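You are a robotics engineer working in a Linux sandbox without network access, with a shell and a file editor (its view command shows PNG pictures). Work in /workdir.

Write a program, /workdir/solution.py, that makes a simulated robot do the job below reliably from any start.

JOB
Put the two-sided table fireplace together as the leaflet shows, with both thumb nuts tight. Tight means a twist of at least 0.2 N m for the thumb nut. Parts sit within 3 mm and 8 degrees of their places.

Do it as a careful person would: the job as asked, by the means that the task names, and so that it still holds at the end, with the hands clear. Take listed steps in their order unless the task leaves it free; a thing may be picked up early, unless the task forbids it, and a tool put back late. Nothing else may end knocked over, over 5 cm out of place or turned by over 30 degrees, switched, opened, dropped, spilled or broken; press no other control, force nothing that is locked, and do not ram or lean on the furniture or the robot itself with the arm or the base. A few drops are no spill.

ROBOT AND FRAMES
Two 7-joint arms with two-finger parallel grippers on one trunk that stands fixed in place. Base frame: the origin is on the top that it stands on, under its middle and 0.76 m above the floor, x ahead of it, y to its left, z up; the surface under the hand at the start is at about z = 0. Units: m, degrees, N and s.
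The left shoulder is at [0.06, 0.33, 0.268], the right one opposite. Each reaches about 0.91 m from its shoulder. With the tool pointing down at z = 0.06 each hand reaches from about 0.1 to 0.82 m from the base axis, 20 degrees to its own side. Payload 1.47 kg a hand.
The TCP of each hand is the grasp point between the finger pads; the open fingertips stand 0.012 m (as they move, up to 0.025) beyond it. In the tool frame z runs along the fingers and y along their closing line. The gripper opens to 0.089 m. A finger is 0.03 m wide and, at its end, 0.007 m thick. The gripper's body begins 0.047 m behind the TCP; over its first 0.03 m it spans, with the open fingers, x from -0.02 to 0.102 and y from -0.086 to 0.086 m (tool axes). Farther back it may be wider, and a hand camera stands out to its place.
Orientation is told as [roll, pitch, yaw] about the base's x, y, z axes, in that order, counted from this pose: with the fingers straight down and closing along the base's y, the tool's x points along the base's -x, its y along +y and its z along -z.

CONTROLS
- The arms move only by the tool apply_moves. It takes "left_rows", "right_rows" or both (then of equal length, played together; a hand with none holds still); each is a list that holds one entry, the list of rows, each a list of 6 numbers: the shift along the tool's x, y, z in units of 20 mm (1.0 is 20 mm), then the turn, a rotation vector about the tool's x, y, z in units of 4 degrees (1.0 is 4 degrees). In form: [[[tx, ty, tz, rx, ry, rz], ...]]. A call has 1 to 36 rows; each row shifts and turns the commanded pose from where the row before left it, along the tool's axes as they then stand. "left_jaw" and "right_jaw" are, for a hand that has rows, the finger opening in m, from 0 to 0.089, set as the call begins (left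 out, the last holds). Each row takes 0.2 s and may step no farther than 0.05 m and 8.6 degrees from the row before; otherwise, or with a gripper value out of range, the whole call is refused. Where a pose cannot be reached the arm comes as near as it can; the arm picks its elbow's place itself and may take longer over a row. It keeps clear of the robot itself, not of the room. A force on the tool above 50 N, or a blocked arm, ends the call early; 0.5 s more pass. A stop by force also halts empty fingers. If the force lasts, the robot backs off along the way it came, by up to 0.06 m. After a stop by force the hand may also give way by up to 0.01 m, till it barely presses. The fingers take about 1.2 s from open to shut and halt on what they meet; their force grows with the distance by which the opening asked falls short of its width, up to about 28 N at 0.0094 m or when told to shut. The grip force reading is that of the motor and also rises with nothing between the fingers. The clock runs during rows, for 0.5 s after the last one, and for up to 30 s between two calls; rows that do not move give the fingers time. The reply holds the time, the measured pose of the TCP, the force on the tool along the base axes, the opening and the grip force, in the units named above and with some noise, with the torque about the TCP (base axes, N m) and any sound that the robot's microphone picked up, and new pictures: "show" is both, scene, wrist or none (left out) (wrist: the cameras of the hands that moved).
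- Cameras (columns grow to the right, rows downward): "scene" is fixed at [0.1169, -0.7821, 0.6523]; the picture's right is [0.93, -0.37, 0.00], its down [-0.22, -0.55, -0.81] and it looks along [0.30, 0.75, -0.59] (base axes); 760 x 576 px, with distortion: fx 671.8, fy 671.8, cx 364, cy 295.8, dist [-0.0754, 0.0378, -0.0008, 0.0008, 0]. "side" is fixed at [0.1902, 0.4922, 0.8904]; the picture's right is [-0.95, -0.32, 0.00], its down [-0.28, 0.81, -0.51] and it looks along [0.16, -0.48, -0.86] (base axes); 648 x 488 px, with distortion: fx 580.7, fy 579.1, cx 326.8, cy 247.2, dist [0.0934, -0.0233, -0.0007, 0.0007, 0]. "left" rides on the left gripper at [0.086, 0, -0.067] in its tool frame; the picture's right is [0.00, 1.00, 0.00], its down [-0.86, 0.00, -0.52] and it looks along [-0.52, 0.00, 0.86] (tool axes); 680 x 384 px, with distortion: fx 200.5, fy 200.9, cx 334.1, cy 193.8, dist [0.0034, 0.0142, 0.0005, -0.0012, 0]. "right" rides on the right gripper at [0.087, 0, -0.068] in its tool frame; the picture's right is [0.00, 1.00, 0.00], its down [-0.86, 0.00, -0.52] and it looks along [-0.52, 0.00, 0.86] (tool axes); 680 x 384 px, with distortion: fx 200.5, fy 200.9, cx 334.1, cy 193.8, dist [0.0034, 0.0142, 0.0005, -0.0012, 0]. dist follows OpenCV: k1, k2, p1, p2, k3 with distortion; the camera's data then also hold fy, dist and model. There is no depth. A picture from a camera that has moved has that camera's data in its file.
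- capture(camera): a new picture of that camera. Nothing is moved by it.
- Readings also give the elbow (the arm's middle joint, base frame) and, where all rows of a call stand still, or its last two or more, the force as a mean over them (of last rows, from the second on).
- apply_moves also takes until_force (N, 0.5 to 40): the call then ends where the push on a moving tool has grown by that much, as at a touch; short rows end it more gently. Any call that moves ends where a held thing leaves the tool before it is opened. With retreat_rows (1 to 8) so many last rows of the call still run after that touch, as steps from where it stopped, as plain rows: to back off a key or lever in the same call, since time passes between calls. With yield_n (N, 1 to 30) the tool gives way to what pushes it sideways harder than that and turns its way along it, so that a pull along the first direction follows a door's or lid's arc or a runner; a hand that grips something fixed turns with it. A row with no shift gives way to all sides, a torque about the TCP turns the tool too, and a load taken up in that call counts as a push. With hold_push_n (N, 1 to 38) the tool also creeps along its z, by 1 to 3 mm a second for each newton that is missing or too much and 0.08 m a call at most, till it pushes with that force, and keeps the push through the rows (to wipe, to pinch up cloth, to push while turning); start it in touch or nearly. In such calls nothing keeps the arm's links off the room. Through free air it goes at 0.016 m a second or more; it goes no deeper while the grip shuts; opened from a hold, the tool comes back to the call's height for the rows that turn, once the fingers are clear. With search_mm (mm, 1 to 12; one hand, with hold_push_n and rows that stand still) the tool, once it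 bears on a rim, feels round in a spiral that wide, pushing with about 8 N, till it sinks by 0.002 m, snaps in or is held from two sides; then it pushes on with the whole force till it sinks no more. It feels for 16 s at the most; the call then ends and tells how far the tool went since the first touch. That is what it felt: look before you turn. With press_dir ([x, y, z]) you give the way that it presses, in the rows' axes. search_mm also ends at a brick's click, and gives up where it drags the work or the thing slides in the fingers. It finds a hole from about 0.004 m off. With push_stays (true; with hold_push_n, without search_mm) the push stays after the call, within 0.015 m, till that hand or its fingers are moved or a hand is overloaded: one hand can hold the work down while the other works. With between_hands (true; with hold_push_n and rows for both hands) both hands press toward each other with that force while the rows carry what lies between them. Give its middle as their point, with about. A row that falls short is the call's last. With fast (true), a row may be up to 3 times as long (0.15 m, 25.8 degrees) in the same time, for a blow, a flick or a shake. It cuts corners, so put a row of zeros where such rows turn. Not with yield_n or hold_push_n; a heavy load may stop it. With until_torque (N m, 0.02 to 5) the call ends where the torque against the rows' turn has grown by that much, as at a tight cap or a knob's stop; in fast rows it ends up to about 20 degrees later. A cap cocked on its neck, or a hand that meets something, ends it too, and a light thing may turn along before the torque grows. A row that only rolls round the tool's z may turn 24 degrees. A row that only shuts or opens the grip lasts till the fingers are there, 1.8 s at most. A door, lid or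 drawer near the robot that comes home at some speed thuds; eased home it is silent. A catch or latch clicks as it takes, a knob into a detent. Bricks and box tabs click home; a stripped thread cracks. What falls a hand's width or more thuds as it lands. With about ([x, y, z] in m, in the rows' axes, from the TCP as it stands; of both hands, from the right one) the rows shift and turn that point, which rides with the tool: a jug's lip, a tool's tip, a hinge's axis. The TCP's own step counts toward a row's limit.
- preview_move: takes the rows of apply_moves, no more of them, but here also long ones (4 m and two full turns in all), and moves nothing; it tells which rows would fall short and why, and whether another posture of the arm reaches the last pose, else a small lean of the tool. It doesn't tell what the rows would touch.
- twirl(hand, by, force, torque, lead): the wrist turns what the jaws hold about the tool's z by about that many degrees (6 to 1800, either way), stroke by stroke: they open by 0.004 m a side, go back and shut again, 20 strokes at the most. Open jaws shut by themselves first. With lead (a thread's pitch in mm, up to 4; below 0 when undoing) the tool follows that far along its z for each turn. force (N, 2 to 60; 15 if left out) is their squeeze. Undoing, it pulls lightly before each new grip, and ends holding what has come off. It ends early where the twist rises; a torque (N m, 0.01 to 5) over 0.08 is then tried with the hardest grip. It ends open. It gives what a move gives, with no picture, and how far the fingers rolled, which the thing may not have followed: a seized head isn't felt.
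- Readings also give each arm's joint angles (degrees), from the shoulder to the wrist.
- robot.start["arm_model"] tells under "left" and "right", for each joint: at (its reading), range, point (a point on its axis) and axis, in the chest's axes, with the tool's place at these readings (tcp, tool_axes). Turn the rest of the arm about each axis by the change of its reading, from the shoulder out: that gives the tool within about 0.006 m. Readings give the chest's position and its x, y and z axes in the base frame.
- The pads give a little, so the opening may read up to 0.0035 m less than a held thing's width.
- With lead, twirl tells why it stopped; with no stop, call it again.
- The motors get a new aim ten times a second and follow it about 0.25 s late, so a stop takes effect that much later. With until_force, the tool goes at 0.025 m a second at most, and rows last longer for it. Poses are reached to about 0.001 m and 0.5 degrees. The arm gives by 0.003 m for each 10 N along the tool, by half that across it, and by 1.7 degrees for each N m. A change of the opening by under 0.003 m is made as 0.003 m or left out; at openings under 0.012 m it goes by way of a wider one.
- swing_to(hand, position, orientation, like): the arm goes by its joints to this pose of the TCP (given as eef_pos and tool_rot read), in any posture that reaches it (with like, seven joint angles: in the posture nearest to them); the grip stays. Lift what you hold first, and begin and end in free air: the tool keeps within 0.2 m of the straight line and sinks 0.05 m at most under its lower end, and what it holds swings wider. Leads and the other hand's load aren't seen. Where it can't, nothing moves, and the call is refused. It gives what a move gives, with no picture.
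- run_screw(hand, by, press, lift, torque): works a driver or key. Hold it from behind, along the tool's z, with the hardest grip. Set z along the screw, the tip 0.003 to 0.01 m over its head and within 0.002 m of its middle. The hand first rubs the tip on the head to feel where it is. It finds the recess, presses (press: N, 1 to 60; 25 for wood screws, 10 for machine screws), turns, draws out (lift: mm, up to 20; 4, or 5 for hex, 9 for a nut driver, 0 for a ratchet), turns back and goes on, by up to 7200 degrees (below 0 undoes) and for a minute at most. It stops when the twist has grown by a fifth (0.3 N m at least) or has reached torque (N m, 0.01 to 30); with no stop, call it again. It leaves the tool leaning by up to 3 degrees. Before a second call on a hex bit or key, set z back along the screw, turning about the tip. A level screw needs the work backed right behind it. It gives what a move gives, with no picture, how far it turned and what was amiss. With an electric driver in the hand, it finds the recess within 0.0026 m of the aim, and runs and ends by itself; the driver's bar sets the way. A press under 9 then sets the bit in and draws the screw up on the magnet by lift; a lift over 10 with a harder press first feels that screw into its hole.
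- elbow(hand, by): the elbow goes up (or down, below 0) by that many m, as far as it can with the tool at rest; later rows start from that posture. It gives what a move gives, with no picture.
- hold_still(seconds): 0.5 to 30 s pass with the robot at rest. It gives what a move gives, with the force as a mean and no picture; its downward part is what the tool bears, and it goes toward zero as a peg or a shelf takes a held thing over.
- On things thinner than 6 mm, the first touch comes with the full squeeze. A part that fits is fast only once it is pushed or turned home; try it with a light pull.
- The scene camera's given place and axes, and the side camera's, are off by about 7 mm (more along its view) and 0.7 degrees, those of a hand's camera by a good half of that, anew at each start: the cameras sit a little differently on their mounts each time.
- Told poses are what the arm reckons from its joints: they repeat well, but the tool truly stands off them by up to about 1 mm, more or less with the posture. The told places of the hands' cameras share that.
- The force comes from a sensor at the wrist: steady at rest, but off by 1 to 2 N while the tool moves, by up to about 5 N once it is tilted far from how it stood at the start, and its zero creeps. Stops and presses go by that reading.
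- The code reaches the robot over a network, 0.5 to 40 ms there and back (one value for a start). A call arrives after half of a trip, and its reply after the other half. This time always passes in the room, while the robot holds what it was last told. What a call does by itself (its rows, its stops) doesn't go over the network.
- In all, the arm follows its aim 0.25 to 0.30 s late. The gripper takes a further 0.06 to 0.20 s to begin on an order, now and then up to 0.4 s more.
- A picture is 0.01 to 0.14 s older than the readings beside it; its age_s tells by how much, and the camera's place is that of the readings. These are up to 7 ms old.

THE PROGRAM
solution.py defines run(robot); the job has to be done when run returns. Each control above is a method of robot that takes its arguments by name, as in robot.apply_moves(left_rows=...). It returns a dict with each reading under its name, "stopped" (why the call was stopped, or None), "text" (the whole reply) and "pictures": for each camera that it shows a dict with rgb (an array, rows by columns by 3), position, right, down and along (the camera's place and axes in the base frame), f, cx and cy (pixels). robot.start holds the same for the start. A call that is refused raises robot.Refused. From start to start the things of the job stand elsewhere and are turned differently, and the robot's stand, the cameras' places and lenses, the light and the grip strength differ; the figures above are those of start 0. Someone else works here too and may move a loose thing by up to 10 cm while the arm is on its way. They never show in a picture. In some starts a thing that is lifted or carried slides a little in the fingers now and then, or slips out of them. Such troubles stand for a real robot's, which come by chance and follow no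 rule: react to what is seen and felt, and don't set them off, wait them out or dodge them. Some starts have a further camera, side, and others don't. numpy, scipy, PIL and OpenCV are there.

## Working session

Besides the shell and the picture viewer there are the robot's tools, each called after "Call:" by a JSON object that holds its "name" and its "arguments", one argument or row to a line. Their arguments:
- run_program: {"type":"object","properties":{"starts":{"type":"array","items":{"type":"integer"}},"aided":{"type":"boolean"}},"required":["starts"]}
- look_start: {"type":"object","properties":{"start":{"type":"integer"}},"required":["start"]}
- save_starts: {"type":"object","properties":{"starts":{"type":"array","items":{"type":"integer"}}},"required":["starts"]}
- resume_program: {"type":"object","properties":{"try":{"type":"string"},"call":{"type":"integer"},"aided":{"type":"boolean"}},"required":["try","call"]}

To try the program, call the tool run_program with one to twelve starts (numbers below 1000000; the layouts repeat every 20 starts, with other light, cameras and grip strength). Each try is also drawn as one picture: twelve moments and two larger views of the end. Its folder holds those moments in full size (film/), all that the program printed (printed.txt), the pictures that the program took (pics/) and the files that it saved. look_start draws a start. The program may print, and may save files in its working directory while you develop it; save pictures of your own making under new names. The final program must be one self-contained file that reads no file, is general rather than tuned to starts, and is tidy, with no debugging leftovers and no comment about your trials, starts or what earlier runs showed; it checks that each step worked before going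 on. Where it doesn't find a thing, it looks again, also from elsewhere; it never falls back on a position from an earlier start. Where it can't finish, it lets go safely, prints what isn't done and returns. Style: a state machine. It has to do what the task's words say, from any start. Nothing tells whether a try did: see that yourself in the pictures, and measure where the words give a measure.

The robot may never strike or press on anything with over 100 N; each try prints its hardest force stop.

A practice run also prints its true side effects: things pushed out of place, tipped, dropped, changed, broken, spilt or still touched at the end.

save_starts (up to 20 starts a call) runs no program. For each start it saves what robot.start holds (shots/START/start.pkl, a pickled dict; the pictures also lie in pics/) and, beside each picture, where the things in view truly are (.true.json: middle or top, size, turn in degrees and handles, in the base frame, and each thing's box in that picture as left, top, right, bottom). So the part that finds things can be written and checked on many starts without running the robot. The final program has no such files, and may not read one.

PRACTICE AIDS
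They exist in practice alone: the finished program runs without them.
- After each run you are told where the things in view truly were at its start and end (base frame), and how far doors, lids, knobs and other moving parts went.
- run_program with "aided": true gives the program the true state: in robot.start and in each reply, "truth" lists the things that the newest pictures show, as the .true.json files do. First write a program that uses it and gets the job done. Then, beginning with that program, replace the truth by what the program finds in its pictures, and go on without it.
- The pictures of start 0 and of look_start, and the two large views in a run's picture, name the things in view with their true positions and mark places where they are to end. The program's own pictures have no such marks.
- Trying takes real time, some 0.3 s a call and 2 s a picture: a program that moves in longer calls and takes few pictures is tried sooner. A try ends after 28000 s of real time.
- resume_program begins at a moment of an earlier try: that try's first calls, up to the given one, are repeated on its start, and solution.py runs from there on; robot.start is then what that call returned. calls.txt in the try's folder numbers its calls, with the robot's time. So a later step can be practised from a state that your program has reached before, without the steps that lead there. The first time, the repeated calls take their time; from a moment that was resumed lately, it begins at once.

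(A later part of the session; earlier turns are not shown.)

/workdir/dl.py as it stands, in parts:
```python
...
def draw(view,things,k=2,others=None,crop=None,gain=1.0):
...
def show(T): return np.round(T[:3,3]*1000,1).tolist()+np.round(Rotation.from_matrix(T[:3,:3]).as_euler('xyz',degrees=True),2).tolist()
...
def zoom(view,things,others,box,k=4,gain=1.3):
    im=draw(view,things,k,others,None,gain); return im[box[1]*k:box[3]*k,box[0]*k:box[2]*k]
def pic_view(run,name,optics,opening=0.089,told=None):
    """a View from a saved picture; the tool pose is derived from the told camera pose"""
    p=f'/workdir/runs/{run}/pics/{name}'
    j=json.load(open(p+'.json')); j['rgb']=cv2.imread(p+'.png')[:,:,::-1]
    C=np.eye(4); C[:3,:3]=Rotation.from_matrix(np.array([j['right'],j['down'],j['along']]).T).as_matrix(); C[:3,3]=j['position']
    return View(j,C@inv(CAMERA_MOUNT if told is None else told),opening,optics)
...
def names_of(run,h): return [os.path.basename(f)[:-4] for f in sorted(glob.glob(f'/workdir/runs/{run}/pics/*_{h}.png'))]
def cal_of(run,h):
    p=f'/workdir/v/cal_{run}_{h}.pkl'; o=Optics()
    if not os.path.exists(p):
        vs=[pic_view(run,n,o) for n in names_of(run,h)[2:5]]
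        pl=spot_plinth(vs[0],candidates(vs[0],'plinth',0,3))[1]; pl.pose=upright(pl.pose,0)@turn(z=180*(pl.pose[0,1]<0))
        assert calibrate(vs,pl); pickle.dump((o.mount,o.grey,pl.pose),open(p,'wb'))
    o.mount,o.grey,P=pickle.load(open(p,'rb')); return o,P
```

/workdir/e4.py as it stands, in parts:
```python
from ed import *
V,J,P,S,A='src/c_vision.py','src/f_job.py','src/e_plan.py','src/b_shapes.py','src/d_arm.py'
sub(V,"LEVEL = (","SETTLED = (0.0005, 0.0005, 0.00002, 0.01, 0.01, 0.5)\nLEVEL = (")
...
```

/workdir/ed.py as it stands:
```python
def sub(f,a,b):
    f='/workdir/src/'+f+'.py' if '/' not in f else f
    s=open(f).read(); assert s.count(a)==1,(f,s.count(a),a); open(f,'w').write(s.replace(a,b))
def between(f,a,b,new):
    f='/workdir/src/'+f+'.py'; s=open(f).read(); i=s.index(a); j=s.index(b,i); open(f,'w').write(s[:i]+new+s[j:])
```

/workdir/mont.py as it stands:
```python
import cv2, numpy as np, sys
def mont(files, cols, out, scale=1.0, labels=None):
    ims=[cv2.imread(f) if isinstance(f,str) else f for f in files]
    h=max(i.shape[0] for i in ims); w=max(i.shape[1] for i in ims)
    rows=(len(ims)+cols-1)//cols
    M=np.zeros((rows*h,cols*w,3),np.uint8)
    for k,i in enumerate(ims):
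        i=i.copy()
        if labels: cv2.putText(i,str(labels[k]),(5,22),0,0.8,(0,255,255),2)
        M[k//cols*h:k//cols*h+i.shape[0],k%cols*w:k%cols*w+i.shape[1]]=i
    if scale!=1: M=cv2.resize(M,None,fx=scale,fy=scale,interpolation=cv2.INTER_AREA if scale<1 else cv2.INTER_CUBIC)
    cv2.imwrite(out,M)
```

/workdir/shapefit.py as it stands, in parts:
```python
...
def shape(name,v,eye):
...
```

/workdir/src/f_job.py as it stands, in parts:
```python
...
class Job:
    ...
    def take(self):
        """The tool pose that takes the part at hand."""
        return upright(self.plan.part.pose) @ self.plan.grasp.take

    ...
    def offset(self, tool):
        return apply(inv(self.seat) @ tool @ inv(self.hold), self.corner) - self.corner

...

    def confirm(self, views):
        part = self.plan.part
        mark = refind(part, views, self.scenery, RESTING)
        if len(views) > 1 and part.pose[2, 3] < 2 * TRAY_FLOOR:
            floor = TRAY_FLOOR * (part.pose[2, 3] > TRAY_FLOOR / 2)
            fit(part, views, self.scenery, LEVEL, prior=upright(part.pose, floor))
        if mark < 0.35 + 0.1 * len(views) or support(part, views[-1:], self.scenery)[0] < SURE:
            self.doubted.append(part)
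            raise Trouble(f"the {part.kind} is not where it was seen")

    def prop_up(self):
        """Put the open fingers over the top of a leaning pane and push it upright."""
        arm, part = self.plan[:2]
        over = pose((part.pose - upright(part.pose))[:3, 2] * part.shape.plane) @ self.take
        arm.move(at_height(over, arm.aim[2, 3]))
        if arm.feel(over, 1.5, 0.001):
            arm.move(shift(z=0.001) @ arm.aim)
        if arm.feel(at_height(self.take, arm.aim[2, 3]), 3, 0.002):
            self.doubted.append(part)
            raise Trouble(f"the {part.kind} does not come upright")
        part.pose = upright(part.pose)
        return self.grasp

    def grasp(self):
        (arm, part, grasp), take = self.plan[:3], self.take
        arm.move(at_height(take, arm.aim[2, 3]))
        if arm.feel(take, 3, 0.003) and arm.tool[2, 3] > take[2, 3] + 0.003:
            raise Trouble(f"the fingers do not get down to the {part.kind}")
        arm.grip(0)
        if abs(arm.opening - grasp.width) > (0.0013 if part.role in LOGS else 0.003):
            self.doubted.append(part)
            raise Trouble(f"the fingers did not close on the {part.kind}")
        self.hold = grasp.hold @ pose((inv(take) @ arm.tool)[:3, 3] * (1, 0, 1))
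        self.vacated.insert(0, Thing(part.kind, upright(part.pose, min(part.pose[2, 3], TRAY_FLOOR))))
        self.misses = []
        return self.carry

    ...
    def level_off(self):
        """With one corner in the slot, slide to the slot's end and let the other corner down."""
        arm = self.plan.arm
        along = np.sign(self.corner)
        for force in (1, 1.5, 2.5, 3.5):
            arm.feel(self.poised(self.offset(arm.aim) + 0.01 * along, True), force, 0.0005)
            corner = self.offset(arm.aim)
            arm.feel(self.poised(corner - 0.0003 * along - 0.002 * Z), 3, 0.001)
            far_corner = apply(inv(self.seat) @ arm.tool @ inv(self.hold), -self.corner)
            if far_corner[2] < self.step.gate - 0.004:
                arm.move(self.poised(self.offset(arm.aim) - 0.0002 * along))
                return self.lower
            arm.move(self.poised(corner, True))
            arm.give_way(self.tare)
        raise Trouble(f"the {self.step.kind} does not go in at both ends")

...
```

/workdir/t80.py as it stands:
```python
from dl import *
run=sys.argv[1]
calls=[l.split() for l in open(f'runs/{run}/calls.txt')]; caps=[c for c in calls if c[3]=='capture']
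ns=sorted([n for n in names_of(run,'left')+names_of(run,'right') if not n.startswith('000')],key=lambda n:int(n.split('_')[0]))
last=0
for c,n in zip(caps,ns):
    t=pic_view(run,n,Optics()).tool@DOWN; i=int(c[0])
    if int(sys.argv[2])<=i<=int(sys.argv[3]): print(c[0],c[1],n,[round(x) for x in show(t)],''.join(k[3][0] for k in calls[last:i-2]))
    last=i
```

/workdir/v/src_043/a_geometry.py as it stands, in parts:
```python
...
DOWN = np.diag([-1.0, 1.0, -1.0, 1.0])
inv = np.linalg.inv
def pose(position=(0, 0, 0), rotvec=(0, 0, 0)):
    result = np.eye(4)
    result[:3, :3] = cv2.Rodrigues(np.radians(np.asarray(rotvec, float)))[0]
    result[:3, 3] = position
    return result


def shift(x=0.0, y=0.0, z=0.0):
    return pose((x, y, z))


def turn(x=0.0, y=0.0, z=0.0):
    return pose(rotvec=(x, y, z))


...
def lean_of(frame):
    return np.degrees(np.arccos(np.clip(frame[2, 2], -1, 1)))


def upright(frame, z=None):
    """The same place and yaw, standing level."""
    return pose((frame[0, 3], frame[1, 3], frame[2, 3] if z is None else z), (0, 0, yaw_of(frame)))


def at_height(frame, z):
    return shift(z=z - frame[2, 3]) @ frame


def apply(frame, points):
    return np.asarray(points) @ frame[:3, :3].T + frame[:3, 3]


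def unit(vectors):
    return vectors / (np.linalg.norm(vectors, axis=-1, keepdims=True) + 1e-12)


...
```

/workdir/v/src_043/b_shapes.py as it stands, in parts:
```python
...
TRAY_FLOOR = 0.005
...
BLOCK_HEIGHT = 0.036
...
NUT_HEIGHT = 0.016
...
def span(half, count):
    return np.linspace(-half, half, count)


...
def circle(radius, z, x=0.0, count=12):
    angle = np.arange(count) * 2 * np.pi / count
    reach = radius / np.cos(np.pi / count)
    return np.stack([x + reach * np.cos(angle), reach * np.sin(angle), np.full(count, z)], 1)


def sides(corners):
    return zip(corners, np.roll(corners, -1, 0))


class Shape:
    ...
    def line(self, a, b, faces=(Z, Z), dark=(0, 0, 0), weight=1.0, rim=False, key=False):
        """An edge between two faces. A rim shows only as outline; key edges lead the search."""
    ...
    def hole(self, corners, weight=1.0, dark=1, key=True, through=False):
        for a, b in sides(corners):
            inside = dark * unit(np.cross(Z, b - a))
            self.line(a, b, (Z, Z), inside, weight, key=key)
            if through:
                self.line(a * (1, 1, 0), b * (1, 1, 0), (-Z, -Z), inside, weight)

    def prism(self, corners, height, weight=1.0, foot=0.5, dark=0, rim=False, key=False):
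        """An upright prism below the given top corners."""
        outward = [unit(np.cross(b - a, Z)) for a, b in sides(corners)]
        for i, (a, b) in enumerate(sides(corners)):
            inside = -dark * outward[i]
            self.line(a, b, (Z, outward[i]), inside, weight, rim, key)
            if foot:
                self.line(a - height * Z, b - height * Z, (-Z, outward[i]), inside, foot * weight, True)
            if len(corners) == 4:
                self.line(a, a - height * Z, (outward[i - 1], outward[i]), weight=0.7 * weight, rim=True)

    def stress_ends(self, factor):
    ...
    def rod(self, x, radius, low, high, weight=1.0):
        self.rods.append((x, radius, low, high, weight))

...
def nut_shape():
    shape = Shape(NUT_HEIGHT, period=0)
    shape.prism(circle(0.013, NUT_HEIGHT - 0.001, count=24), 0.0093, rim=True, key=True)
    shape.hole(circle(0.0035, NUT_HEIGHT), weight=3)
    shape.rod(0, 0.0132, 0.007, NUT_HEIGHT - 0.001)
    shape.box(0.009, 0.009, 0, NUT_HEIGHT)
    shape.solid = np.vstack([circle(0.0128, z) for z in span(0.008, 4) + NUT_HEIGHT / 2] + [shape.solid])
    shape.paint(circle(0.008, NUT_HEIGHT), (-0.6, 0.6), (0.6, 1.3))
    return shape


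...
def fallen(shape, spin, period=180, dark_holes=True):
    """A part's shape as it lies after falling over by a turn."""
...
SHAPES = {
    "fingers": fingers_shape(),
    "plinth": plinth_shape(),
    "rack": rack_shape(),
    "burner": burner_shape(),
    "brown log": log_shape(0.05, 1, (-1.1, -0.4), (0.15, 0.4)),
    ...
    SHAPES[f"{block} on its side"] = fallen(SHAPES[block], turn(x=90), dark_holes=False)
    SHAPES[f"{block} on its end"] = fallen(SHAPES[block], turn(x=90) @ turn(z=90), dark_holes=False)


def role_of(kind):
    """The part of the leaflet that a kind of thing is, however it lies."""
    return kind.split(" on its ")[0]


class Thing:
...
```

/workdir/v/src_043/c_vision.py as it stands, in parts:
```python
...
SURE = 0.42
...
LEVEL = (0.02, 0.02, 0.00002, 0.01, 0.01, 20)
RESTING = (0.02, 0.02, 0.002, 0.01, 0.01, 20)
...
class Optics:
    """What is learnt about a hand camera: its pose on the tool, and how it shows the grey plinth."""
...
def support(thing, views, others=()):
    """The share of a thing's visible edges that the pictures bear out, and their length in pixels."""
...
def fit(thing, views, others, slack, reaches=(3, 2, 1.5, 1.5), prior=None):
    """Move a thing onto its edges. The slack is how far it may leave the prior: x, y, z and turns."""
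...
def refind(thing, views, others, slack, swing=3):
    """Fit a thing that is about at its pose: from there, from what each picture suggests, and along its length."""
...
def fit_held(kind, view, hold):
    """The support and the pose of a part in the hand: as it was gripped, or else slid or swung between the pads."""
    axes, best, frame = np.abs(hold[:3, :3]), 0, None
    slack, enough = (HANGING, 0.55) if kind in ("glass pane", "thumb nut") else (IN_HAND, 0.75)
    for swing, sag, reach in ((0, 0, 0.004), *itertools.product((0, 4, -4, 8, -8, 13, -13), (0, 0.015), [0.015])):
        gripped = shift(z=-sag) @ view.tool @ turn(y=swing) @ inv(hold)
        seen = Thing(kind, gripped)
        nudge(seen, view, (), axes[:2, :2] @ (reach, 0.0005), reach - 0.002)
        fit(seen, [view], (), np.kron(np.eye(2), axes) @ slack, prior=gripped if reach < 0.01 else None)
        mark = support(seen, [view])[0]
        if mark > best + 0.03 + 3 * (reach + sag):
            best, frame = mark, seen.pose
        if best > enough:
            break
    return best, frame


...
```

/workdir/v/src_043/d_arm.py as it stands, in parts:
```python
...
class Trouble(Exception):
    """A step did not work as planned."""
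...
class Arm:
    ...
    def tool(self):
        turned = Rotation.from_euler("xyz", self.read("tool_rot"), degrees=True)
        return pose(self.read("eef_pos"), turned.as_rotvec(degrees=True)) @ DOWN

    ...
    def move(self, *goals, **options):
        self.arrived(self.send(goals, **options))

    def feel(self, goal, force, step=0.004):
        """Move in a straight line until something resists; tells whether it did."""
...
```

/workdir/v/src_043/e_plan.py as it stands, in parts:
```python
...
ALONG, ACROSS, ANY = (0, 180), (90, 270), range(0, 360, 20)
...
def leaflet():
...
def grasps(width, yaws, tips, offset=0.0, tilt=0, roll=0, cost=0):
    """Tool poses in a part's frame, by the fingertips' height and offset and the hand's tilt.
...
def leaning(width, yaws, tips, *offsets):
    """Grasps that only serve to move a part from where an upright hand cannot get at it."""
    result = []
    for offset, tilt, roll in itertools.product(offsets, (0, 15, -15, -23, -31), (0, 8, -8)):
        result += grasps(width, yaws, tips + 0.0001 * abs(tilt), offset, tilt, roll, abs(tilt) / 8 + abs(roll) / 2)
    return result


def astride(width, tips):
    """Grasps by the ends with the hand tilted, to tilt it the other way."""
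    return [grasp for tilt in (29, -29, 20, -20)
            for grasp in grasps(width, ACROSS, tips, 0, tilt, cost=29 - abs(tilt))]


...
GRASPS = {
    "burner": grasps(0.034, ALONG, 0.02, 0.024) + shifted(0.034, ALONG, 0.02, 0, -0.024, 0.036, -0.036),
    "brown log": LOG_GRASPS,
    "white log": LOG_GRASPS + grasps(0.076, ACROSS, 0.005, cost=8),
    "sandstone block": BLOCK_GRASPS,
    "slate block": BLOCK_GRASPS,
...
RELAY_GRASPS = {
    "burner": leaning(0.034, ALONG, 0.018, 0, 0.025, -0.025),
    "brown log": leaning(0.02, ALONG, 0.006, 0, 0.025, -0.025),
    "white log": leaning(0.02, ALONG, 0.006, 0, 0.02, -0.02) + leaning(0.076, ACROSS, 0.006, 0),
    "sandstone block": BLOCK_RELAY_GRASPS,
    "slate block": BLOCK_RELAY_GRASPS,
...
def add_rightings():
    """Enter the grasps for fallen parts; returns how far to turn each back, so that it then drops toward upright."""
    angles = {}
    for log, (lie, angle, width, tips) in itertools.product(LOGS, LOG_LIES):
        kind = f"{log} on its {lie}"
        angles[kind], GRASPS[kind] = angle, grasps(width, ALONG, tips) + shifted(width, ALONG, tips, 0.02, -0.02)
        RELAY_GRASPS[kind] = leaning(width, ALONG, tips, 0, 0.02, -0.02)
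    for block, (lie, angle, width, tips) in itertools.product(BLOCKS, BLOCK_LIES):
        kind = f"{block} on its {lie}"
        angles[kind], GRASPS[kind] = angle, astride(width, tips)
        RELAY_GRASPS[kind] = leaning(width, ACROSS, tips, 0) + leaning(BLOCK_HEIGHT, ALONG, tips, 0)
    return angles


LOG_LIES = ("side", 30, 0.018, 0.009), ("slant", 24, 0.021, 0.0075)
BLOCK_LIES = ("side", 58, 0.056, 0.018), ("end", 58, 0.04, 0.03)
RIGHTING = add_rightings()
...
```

View /workdir/v/a.png

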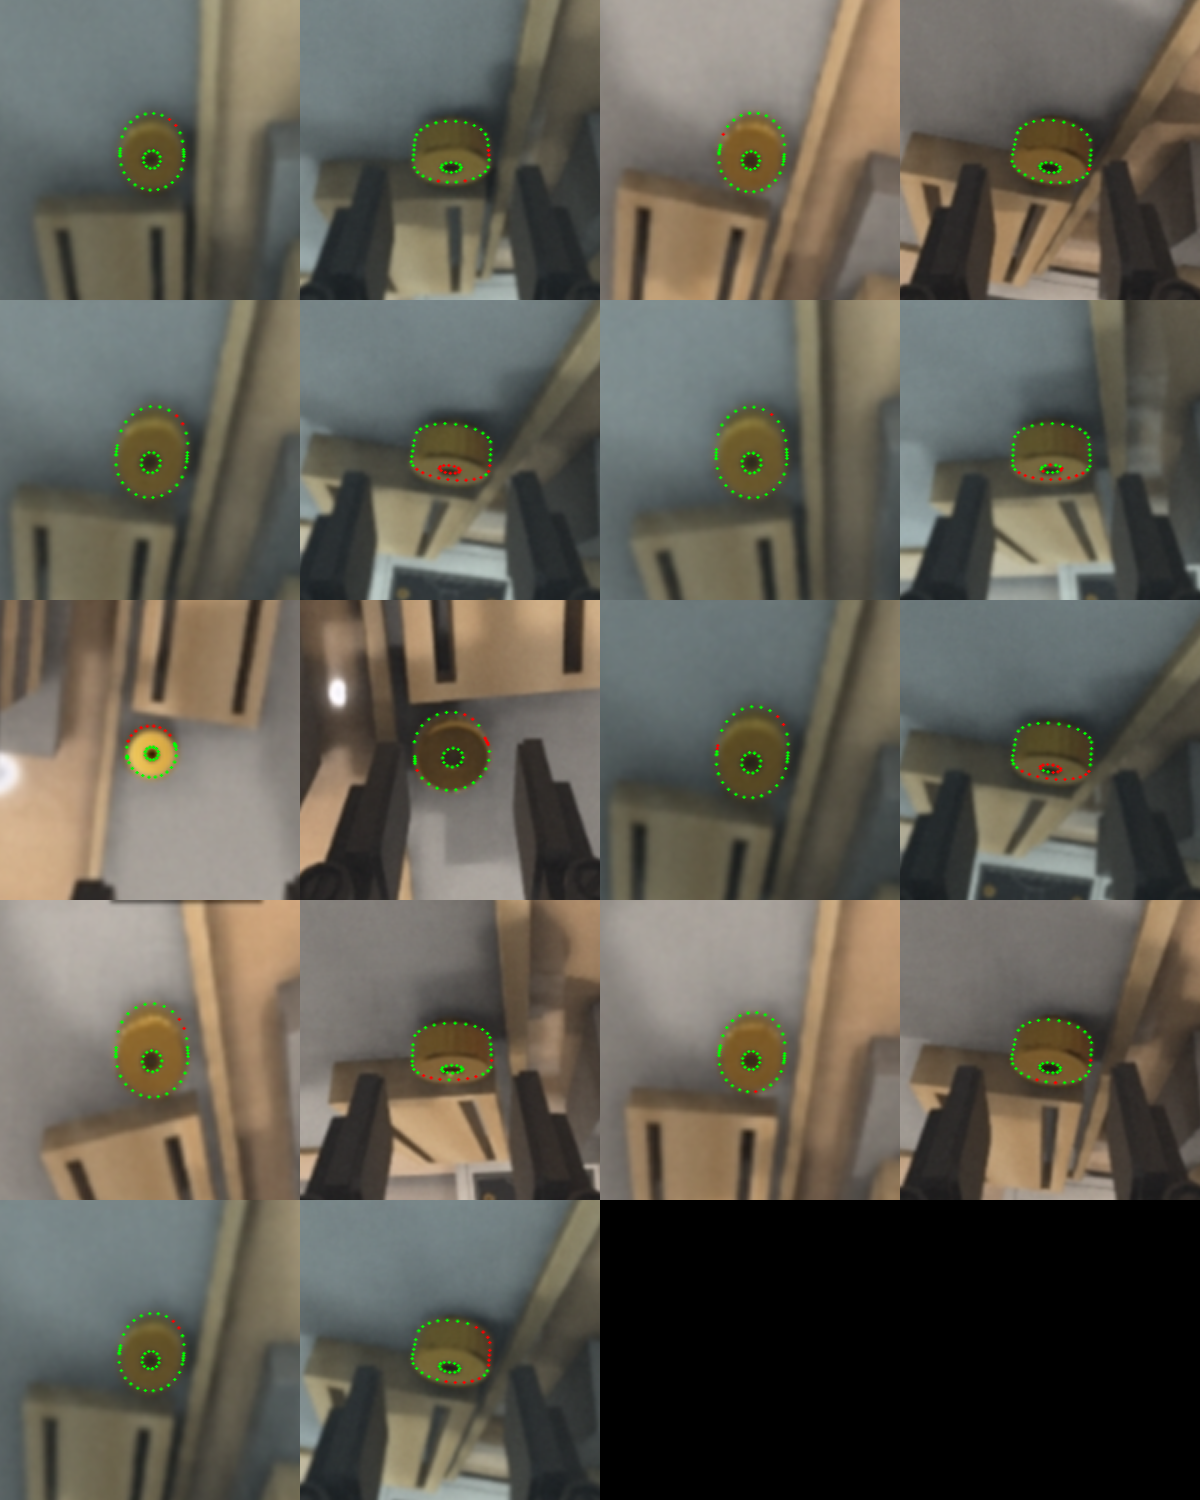

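```bash
cd /workdir; python t80.py 043_start63 400 1000; echo; python t80.py 043_start47 85 290
```

```text
402 718.0 442_right [459, -83, 153, 0, 0, -90] aaaaaa
406 721.9 446_right [458, -83, 205, 0, 0, -90] aa
409 725.2 449_right [464, -261, 204, 0, 0, -180] s
413 730.2 453_right [464, -261, 162, 0, 0, -180] aa
421 740.8 461_right [379, -143, 311, 0, 0, -90] aaaaas
425 750.5 465_right [378, -85, 174, 0, 0, -90] aa
437 773.1 478_right [379, -84, 151, 0, 0, -90] aaaaaaaaaa
441 777.0 482_right [379, -84, 205, 0, 0, -90] aa
444 779.8 485_right [390, -404, 205, 0, 0, -90] s
448 788.7 489_right [389, -402, 88, 0, 0, -89] aa
456 800.9 498_right [359, -84, 235, 0, 0, -180] aaaaas
460 806.6 502_right [419, -85, 220, 0, 0, -180] aa
473 825.0 515_right [419, -85, 241, 0, 0, -180] aaaaaaaaaaa
476 830.6 518_right [289, -328, 242, 0, 0, -129] s
480 840.8 523_right [290, -327, 52, 0, 0, -120] aa
488 851.0 531_right [459, -230, 246, 0, 0, -50] aaaaas
492 856.8 535_right [419, -185, 192, 0, 0, -50] aa
511 1028.1 556_right [419, -183, 242, 0, 0, 153] aaaaaaaataataataa
515 1032.9 560_right [355, -314, 241, 0, 0, -167] sa
519 1042.8 564_right [356, -313, 56, 0, 0, -155] aa
528 1054.2 574_right [377, -320, 259, 0, 0, -90] aaaaaas
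531 1057.6 577_right [411, -344, 259, 0, 0, -180] s
536 1065.0 582_left [378, 151, 261, 0, 0, 90] ass
539 1068.5 585_left [412, 175, 261, 0, 0, -180] s
544 1077.9 590_right [364, -356, 241, 0, 0, -145] ass
548 1088.5 594_right [364, -356, 53, 0, 0, -149] aa
556 1099.6 602_right [469, -13, 246, 0, 0, -30] aaaaas
559 1103.5 605_right [354, -359, 237, 0, 0, -162] s
567 1121.2 614_right [443, -49, 241, 0, 0, -10] aaaaas
570 1124.8 617_right [379, -319, 260, 0, 0, -90] s
573 1129.0 620_right [412, -344, 259, 0, 0, -180] s
578 1136.4 625_left [378, 152, 261, 0, 0, 90] ass
581 1139.8 628_left [412, 175, 260, 0, 0, -180] s
586 1148.0 633_right [361, -382, 242, 0, 0, -99] ass
590 1158.2 637_right [362, -381, 56, 0, 0, -93] aa
598 1168.1 645_right [469, -13, 248, 0, 0, -30] aaaaas
602 1173.8 650_right [418, 17, 196, 0, 0, -30] aa
626 1362.2 676_right [418, 16, 241, 0, 0, 151] aaaaaaaaaaaaataataataa

86 195.5 103_left [369, 49, 210, 0, 0, 90] aaaaas
90 203.1 107_left [370, -9, 120, 0, 2, 90] aa
100 218.1 119_left [369, -10, 206, 0, 2, 90] aaaaaaaa
105 225.1 124_right [271, -220, 204, 0, 0, 0] ass
109 234.9 129_right [270, -219, 58, 0, 0, 0] aa
119 247.6 140_right [331, -272, 259, 0, 0, -90] aaaaaaas
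122 251.0 143_right [365, -295, 259, 0, 0, -180] s
126 278.0 148_left [330, 202, 262, 0, 0, 90] ss
129 281.3 151_left [364, 226, 260, 0, 0, -180] s
133 312.0 156_right [245, -219, 204, 0, 6, 0] ss
137 321.8 160_right [244, -219, 60, 0, 6, 0] aa
146 333.5 170_right [331, -271, 259, 0, 0, -90] aaaaaas
149 336.9 173_right [365, -296, 260, 0, 0, -180] s
153 363.0 178_left [330, 201, 261, 0, 0, 90] ss
156 366.4 181_left [364, 225, 260, 0, 0, -180] s
159 393.1 185_left [228, -219, 206, 0, 0, -178] s
163 402.9 189_left [227, -219, 63, 0, 0, -178] aa
168 415.9 195_left [330, 202, 261, 0, 0, 90] aas
171 419.3 198_left [364, 225, 261, 0, 0, -180] s
175 445.0 203_right [332, -271, 259, 0, 0, -90] ss
178 448.3 206_right [365, -296, 259, 0, 0, -180] s
181 476.6 210_right [356, -50, 239, 0, 0, -10] s
184 481.6 213_right [266, -110, 240, 0, 0, -170] s
188 505.4 218_left [355, -19, 241, 0, 0, 10] ss
191 510.3 221_left [265, 40, 241, 0, 0, 170] s
195 547.8 226_right [255, -232, 204, -8, 0, -3] ss
199 557.6 230_right [255, -232, 59, -8, 0, -3] aa
207 568.6 238_right [231, -15, 208, 0, 0, -90] aaaaas
216 588.3 248_right [396, -1, 209, 0, 0, -10] aaaaaas
219 591.1 251_right [331, -270, 259, 0, 0, -90] s
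222 594.4 254_right [365, -294, 259, 0, 0, -180] s
226 618.2 259_left [330, 203, 261, 0, 0, 90] ss
229 621.6 262_left [364, 226, 261, 0, 0, 180] s
232 647.0 265_left [232, -9, 206, 0, 0, 90] s
236 656.8 270_left [230, -9, 56, 0, 0, 90] aa
244 667.0 278_left [369, 50, 210, 0, 0, 90] aaaaas
248 675.3 282_left [370, -8, 120, 0, 3, 90] aa
258 689.7 293_left [370, -10, 206, 0, 3, 90] aaaaaaaa
261 693.9 296_left [349, 306, 206, 0, 17, 92] s
265 703.4 300_left [349, 307, 74, 0, 17, 92] aa
273 716.9 308_left [284, -135, 216, 0, 17, -180] aaaaas
277 720.6 313_left [343, -135, 201, 0, 18, -180] aa
```

```bash
cd /workdir && cat > t82.py <<'E'
from dl import *
run='043_start63'; o,P=cal_of(run,'right'); ims=[]
g=GRASPS['thumb nut'][0]
for n in ('594_right','602_right','605_right','637_right','645_right','531_right'):
    v=pic_view(run,n,o,.026); mk,f=fit_held('thumb nut',v,g.hold); print(n,round(mk,2),show(inv(v.tool@inv(g.hold))@f) if f is not None else None)
    ims.append(zoom(v,[Thing('thumb nut',f)] if f is not None else [],[],(260,160,410,310),3))
cv2.imwrite('v/a.png',np.vstack([np.hstack(ims[:3]),np.hstack(ims[3:])]))
E
python t82.py
```

```text
594_right 0.61 [2.8, 0.1, -25.0, 0.0, 8.0, 0.0]
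602_right 0.62 [-10.2, -0.1, 9.1, -0.0, 0.0, -0.0]
605_right 0.66 [-10.2, -0.1, 9.2, 0.0, -0.0, -0.0]
637_right 0.87 [-0.1, 0.1, -19.9, 0.0, 0.0, -0.01]
645_right 0.84 [-0.1, -0.1, -0.2, -0.0, -0.01, -0.0]
531_right 0.85 [-0.1, 0.0, 2.2, -0.0, -0.01, -0.0]
```

View /workdir/v/a.png

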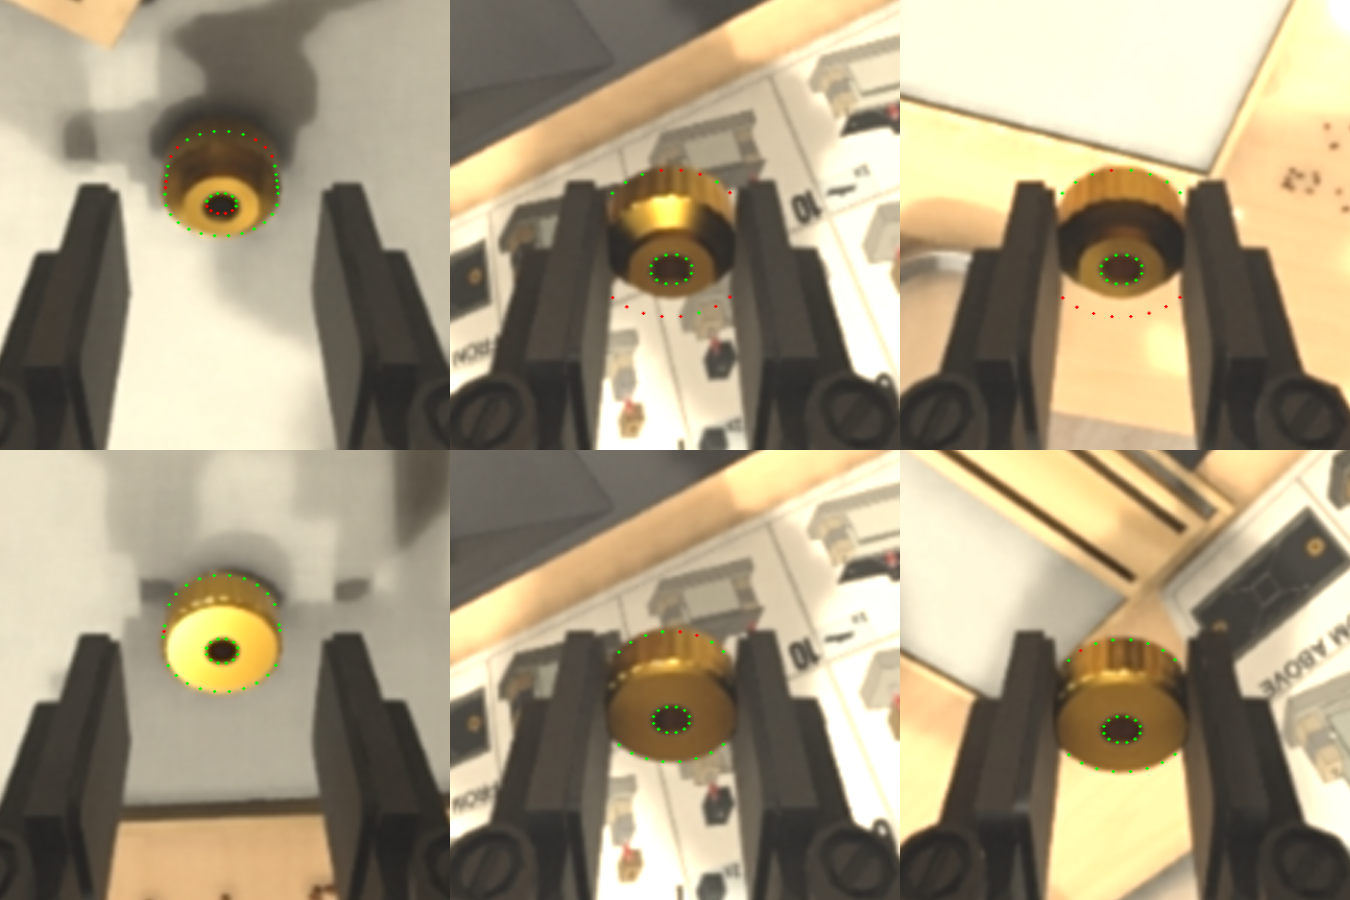

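```bash
cd /workdir; cat > e5.py <<'E'
from ed import *
sub('b_shapes','''            if len(corners) == 4:
                self.line(a, a - height * Z, (outward[i - 1], outward[i]), weight=0.7 * weight, rim=True)
''','''            self.line(a, a - height * Z, (outward[i - 1], outward[i]), weight=0.7 * weight, rim=True)
''')
sub('b_shapes','''    shape.hole(circle(0.0035, NUT_HEIGHT), weight=3)
    shape.rod(0, 0.0132, 0.007, NUT_HEIGHT - 0.001)
''','''    shape.hole(circle(0.0035, NUT_HEIGHT), weight=3, through=True)
    for a, b in sides(circle(0.008, 0)):
        shape.line(a, b, (-Z, unit(unit(a + b) - Z)))
''')
sub('b_shapes','''    shape.solid = np.vstack([circle(0.0128, z) for z in span(0.008, 4) + NUT_HEIGHT / 2] + [shape.solid])
''','''    shape.solid = np.vstack([circle(0.0128, z) for z in (0.005, 0.01, NUT_HEIGHT)] + [shape.solid])
''')
sub('b_shapes','''turn(x=90) @ turn(z=90), dark_holes=False)
''','''turn(x=90) @ turn(z=90), dark_holes=False)
SHAPES["thumb nut on its side"] = fallen(SHAPES["thumb nut"], turn(x=90), period=360)
SHAPES["thumb nut on its head"] = fallen(SHAPES["thumb nut"], turn(x=180), period=0)
LOOKALIKES = dict(itertools.permutations(("thumb nut", "thumb nut on its head")))
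''')
sub('c_vision','''if kind in ("glass pane", "thumb nut") else''','''if role_of(kind) in ("glass pane", "thumb nut") else''')
sub('e_plan','''leaning(BLOCK_HEIGHT, ALONG, tips, 0)
''','''leaning(BLOCK_HEIGHT, ALONG, tips, 0)
    side, head = "thumb nut on its side", "thumb nut on its head"
    angles[side], GRASPS[side] = 58, astride(0.026, 0.009)
    angles[head], GRASPS[head] = 75, grasps(0.026, ANY, 0.0105, -0.007, 37) + grasps(0.026, ANY, 0.0105, 0.007, -37)
    RELAY_GRASPS[side], RELAY_GRASPS[head] = leaning(0.026, ACROSS, 0.007, 0), RELAY_GRASPS["thumb nut"]
''')
between('f_job','    def confirm(self, views):','    def prop_up(self):','''    def confirm(self, views):
        """See that the part lies where and how it is thought to; a round one keeps the yaw that was planned."""
        part = self.plan.part
        planned, others = part.pose, [thing for thing in self.scenery if thing is not part]
        mark, needed = refind(part, views, others, RESTING), 0.35 + 0.1 * len(views)
        if len(views) > 1 and part.kind in LOOKALIKES:
            needed = max(needed, refind(Thing(LOOKALIKES[part.kind], planned), views, others, RESTING) - 0.05)
        if mark < needed or support(part, views[-1:], others)[0] < SURE:
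            self.doubted.append(part)
            raise Trouble(f"the {part.kind} does not lie as it was seen")
        if len(views) > 1 and part.pose[2, 3] < 2 * TRAY_FLOOR:
            fit(part, views, others, LEVEL, prior=upright(part.pose, TRAY_FLOOR * (part.pose[2, 3] > TRAY_FLOOR / 2)))
        if not part.shape.period:
            part.pose[:3, :3] = planned[:3, :3]

''')
sub('f_job','''        arm.move(at_height(take, arm.aim[2, 3]))
        if arm.feel(take, 3, 0.003) and arm.tool[2, 3] > take[2, 3] + 0.003:''','''        arm.move(at_height(take, arm.aim[2, 3]))
        if arm.feel(take, 3, 0.003) and arm.tool[2, 3] > take[2, 3] + 0.003 + 0.0001 * lean_of(take @ DOWN):''')
sub('f_job',"self.offset(arm.aim) - 0.0002 * along","self.offset(arm.aim) - 0.005 * self.hold[2, 3] * along")
E
python e5.py; cat > t83.py <<'E'
# nut approach pairs: upright vs head
from dl import *
S=leaflet(); ims=[]
for run in sys.argv[1:]:
    ns=sorted([n for n in names_of(run,'left')+names_of(run,'right') if not n.startswith('000')],key=lambda n:int(n.split('_')[0]))
    T=[pic_view(run,n,Optics()).tool for n in ns]
    hood=[i for i,t in enumerate(T) if .083<t[2,3]<.093 and t[1,3]<-.25][-1]
    for i in range(hood+1,len(ns)):
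        if T[i][2,3]<.062:
            o,P=cal_of(run,ns[i].split('_')[1]); A=[Thing('plinth',P)]+[Thing(s.kind,P@s.place) for s in S[:12]]
            vs=[pic_view(run,ns[i-1],o,.04),pic_view(run,ns[i],o,.038)]; p=apply(T[i],(0,0,.024)); out=[]
            for k in ('thumb nut','thumb nut on its head'):
                n=Thing(k,shift(*p[:2],.004)); m=refind(n,vs,A,RESTING); out.append('%.2f (%.2f %.2f) z%.1f'%(m,*[support(n,[v],A)[0] for v in vs],n.pose[2,3]*1000))
                if ns[i] in('594_right','637_right') and '63' in run: ims.append(np.hstack([draw(vs[0],[n],6,A,300),draw(vs[1],[n],4,A,300)]))
            print(run,ns[i],out,flush=True)
if ims: cv2.imwrite('v/a.png',np.vstack([np.hstack(ims[:2]),np.hstack(ims[2:])]))
E
export OMP_NUM_THREADS=1 OPENBLAS_NUM_THREADS=1
python t83.py 043_start63 043_start60 043_start56 043_start47 043_start49 042_start45 > v/a.txt 2>&1 &
python t83.py 042_start46 042_start48 041_start39 041_start41 041_start42 041_start44 039_start35 039_start36 039_start38; wait; cat v/a.txt; cat x_cfg.py x_rec.py x_run.py
```

```text
042_start46 507_right ['0.81 (0.66 0.85) z5.4', '0.45 (0.46 0.43) z4.4']
042_start46 547_right ['0.78 (0.73 0.77) z5.6', '0.48 (0.53 0.43) z3.7']
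042_start48 520_right ['0.84 (0.79 0.82) z5.2', '0.51 (0.55 0.48) z4.8']
042_start48 561_right ['0.87 (0.79 0.87) z5.6', '0.53 (0.53 0.50) z4.6']
041_start39 550_right ['0.83 (0.70 0.86) z5.5', '0.50 (0.49 0.49) z3.6']
041_start39 591_right ['0.79 (0.74 0.78) z4.9', '0.49 (0.46 0.48) z4.1']
041_start39 628_left ['0.82 (0.73 0.83) z2.0', '0.52 (0.58 0.47) z0.7']
041_start41 546_right ['0.82 (0.68 0.84) z6.0', '0.48 (0.46 0.47) z4.5']
041_start41 588_right ['0.81 (0.69 0.84) z5.7', '0.49 (0.47 0.49) z3.9']
041_start41 655_left ['0.76 (0.69 0.76) z5.5', '0.40 (0.45 0.36) z3.6']
041_start42 656_right ['0.86 (0.77 0.87) z6.4', '0.51 (0.52 0.48) z5.2']
041_start42 697_right ['0.77 (0.75 0.74) z5.4', '0.45 (0.46 0.43) z4.9']
041_start42 733_left ['0.85 (0.77 0.85) z2.5', '0.53 (0.59 0.47) z1.2']
041_start44 617_right ['0.85 (0.67 0.90) z6.1', '0.47 (0.46 0.46) z5.7']
041_start44 659_right ['0.80 (0.71 0.81) z5.8', '0.49 (0.45 0.50) z5.0']
041_start44 680_right ['0.78 (0.68 0.80) z1.4', '0.38 (0.48 0.32) z6.1']
039_start35 593_right ['0.84 (0.69 0.87) z5.5', '0.47 (0.43 0.47) z4.5']
039_start35 634_right ['0.78 (0.70 0.78) z6.0', '0.47 (0.45 0.46) z4.8']
039_start35 646_right ['0.49 (0.01 0.74) z9.1', '0.17 (0.06 0.23) z1.2']
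039_start35 658_right ['0.79 (0.73 0.78) z1.5', '0.38 (0.46 0.32) z6.1']
039_start36 513_right ['0.83 (0.69 0.86) z5.6', '0.51 (0.51 0.49) z4.7']
039_start36 553_right ['0.80 (0.71 0.81) z5.8', '0.53 (0.56 0.49) z4.9']
039_start38 500_right ['0.84 (0.64 0.91) z5.2', '0.47 (0.43 0.48) z5.0']
039_start38 541_right ['0.79 (0.71 0.79) z5.8', '0.51 (0.49 0.50) z4.3']
043_start63 523_right ['0.82 (0.71 0.84) z5.3', '0.51 (0.55 0.47) z4.0']
043_start63 564_right ['0.81 (0.63 0.87) z5.6', '0.44 (0.45 0.42) z4.6']
043_start63 594_right ['0.65 (0.76 0.56) z6.1', '0.82 (0.83 0.77) z5.7']
043_start63 637_right ['0.83 (0.72 0.85) z5.8', '0.58 (0.57 0.56) z4.7']
043_start60 507_right ['0.85 (0.69 0.89) z6.1', '0.52 (0.54 0.50) z5.2']
043_start60 551_left ['0.76 (0.76 0.72) z6.3', '0.41 (0.36 0.43) z2.8']
043_start60 577_right ['0.84 (0.79 0.83) z5.9', '0.50 (0.48 0.50) z5.5']
043_start60 622_left ['0.74 (0.76 0.68) z6.3', '0.38 (0.40 0.34) z4.1']
043_start60 668_left ['0.77 (0.71 0.78) z6.2', '0.42 (0.35 0.47) z3.6']
043_start60 714_right ['0.74 (0.69 0.73) z4.8', '0.46 (0.48 0.43) z3.1']
043_start60 764_left ['0.77 (0.77 0.72) z6.4', '0.40 (0.34 0.42) z3.9']
043_start60 809_right ['0.78 (0.77 0.74) z5.6', '0.40 (0.42 0.36) z3.5']
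043_start60 855_right ['0.85 (0.81 0.82) z6.2', '0.50 (0.47 0.51) z5.7']
043_start60 900_left ['0.77 (0.74 0.75) z6.5', '0.47 (0.46 0.45) z5.6']
043_start60 941_left ['0.68 (0.61 0.69) z2.4', '0.33 (0.42 0.26) z6.9']
043_start56 473_right ['0.84 (0.72 0.87) z5.7', '0.48 (0.50 0.45) z4.3']
043_start56 516_left ['0.78 (0.64 0.82) z6.0', '0.46 (0.45 0.45) z5.0']
043_start47 643_right ['0.86 (0.74 0.88) z6.0', '0.51 (0.55 0.47) z5.2']
043_start47 690_right ['0.84 (0.75 0.85) z5.2', '0.50 (0.50 0.48) z4.7']
043_start47 728_right ['0.81 (0.66 0.85) z1.6', '0.50 (0.45 0.51) z2.2']
043_start49 543_right ['0.82 (0.64 0.87) z4.8', '0.52 (0.45 0.53) z4.2']
043_start49 587_right ['0.75 (0.75 0.71) z5.3', '0.47 (0.47 0.45) z4.9']
043_start49 609_right ['0.74 (0.65 0.74) z1.8', '0.36 (0.41 0.31) z6.0']
042_start45 543_right ['0.85 (0.66 0.91) z6.3', '0.48 (0.43 0.48) z5.3']
042_start45 583_right ['0.87 (0.77 0.87) z6.5', '0.45 (0.35 0.49) z-0.7']
def run(robot):
    rec=Rec(robot); rec.start=dict(pickle.load(open('/workdir/shots/0/start.pkl','rb')),**robot.start) if 'arm_model' not in robot.start else robot.start
    j=Job(rec); rec.job=j; snaps={}
    cal=pickle.load(open('/workdir/v/cal34.pkl','rb'))
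    for a in j.arms: a.optics.mount,a.optics.grey,P=cal[a.name]
    j.plinth=Thing('plinth',P); j.placed=[Thing(s.kind,P@s.place) for s in j.steps[:9]]; j.calibrated={'left','right'}; j.parked={'left'}
    part=Thing('glass pane',pose((.4648,-.2119,.005),(0,0,.27))); j.loose=[part,Thing('glass pane',pose((.465,-.254,.005)))]
    arm=j.arms[1]; g=min(GRASPS['glass pane'][:2],key=lambda g:np.linalg.norm(rotvec_of(inv(part.pose@g.take)@arm.tool)))
    j.plan=Plan(arm,part,g,.018,0,j.steps[9],0); j.hold=g.hold; j.vacated=[Thing(part.kind,part.pose)]
    state=j.recover; rec.n=332
    try:
        while state and rec.n<800 and len(j.placed)<12:
            rec.state=state.__name__; print(rec.n,rec.state,end='; ')
            if rec.state=='approach' and j.plan.part.kind=='hood': break
            state=j.attempt(state)
    except Exception: print(traceback.format_exc()[-700:])
    pickle.dump(rec.log,open('log.pkl','wb'))
# ---- dev recorder
import pickle, time, traceback
class Rec:
    def __init__(s,robot): s.r=robot; s.start=robot.start; s.Refused=robot.Refused; s.log=[]; s.job=None; s.state=''; s.n=0
    def note(s,*a): s.log.append(dict(n=s.n,call='note',state=s.state,step=len(s.job.placed),note=a))
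    def __getattr__(s,name):
        def call(**a):
            r=getattr(s.r,name)(**a); s.n+=1; j=s.job
            e=dict(n=s.n,call=name,args=a,state=s.state,step=len(j.placed),reply={k:v for k,v in r.items() if k not in('arm_model','text')})
            if j.hold is not None and j.plan:
                try: e['off']=j.offset(tool_now(r,j.plan.arm.name))
                except Exception: pass
            if name=='capture':
                arm=[x for x in j.arms if x.name==a['camera']][0]
                e.update(hand=arm.name,tool=arm.tool,opening=arm.opening,mount=arm.optics.mount,grey=arm.optics.grey,hold=j.hold,part=j.plan and j.plan.part.kind,things=[(t.kind,t.pose) for t in j.scenery if t],grasp=j.plan and j.plan.grasp.hold)
            s.log.append(e); return r
        return call
def tool_now(r,h): return pose(r[h+'_eef_pos'],Rotation.from_euler('xyz',r[h+'_tool_rot'],degrees=True).as_rotvec(degrees=True))@DOWN
def mm(T): return np.round(T[:3,3]*1000,1).tolist()+np.round(rotvec_of(T),1).tolist()
def snapshot(j):
    d={k:v for k,v in j.__dict__.items() if k not in('robot','arms','steps','plan','step','setbacks','pending')}
    def enc(v):
        if isinstance(v,Thing): return ('T',v.kind,v.pose)
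        if isinstance(v,list): return [enc(x) for x in v]
        if isinstance(v,set): return set(v)
        return v
    return dict(d={k:enc(v) for k,v in d.items()},arms=[(a.optics.mount,a.optics.grey,a.aim) for a in j.arms])
def restore(j,path,n):
    S=pickle.load(open(path,'rb'))[n]
    def dec(v):
        if isinstance(v,tuple) and len(v)==3 and isinstance(v[0],str) and v[0]=='T': return Thing(v[1],v[2])
        if isinstance(v,list): return [dec(x) for x in v]
        return v
    for k,v in S['d'].items(): setattr(j,k,dec(v))
    j.vacated=[v if isinstance(v,Thing) else Thing('rack',v) for v in j.vacated]
    j.calibrated={'left','right'}
    for a,(m,g,aim) in zip(j.arms,S['arms']): a.optics.mount,a.optics.grey,a.aim=m,g,aim
def drive(robot,cls,resume=None):
    rec=Rec(robot); snaps={}
    if resume:
        rec.start=dict(pickle.load(open('/workdir/shots/0/start.pkl','rb')),**robot.start) if 'arm_model' not in robot.start else robot.start
    j=cls(rec); rec.job=j; state=j.find_plinth
    if resume: restore(j,f'/workdir/runs/{resume[0]}/snaps.pkl',resume[1]); state=j.choose; rec.n=resume[1]
    try:
        while state and rec.n<1800:
            rec.state=state.__name__
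            if rec.state=='choose': snaps[rec.n]=snapshot(j)
            if rec.state=='recover': print(f'  [{rec.n}] step {len(j.placed)}')
            rec.note('state',rec.state,j.plan and (j.plan.arm.name,j.plan.part.kind,j.plan.grasp.hold),j.hold,time.process_time())
            state=j.attempt(state)
    except Exception: print(traceback.format_exc()[-700:])
    pickle.dump(rec.log,open('log.pkl','wb')); pickle.dump(snaps,open('snaps.pkl','wb'))
def run(robot): drive(robot,Job)
```

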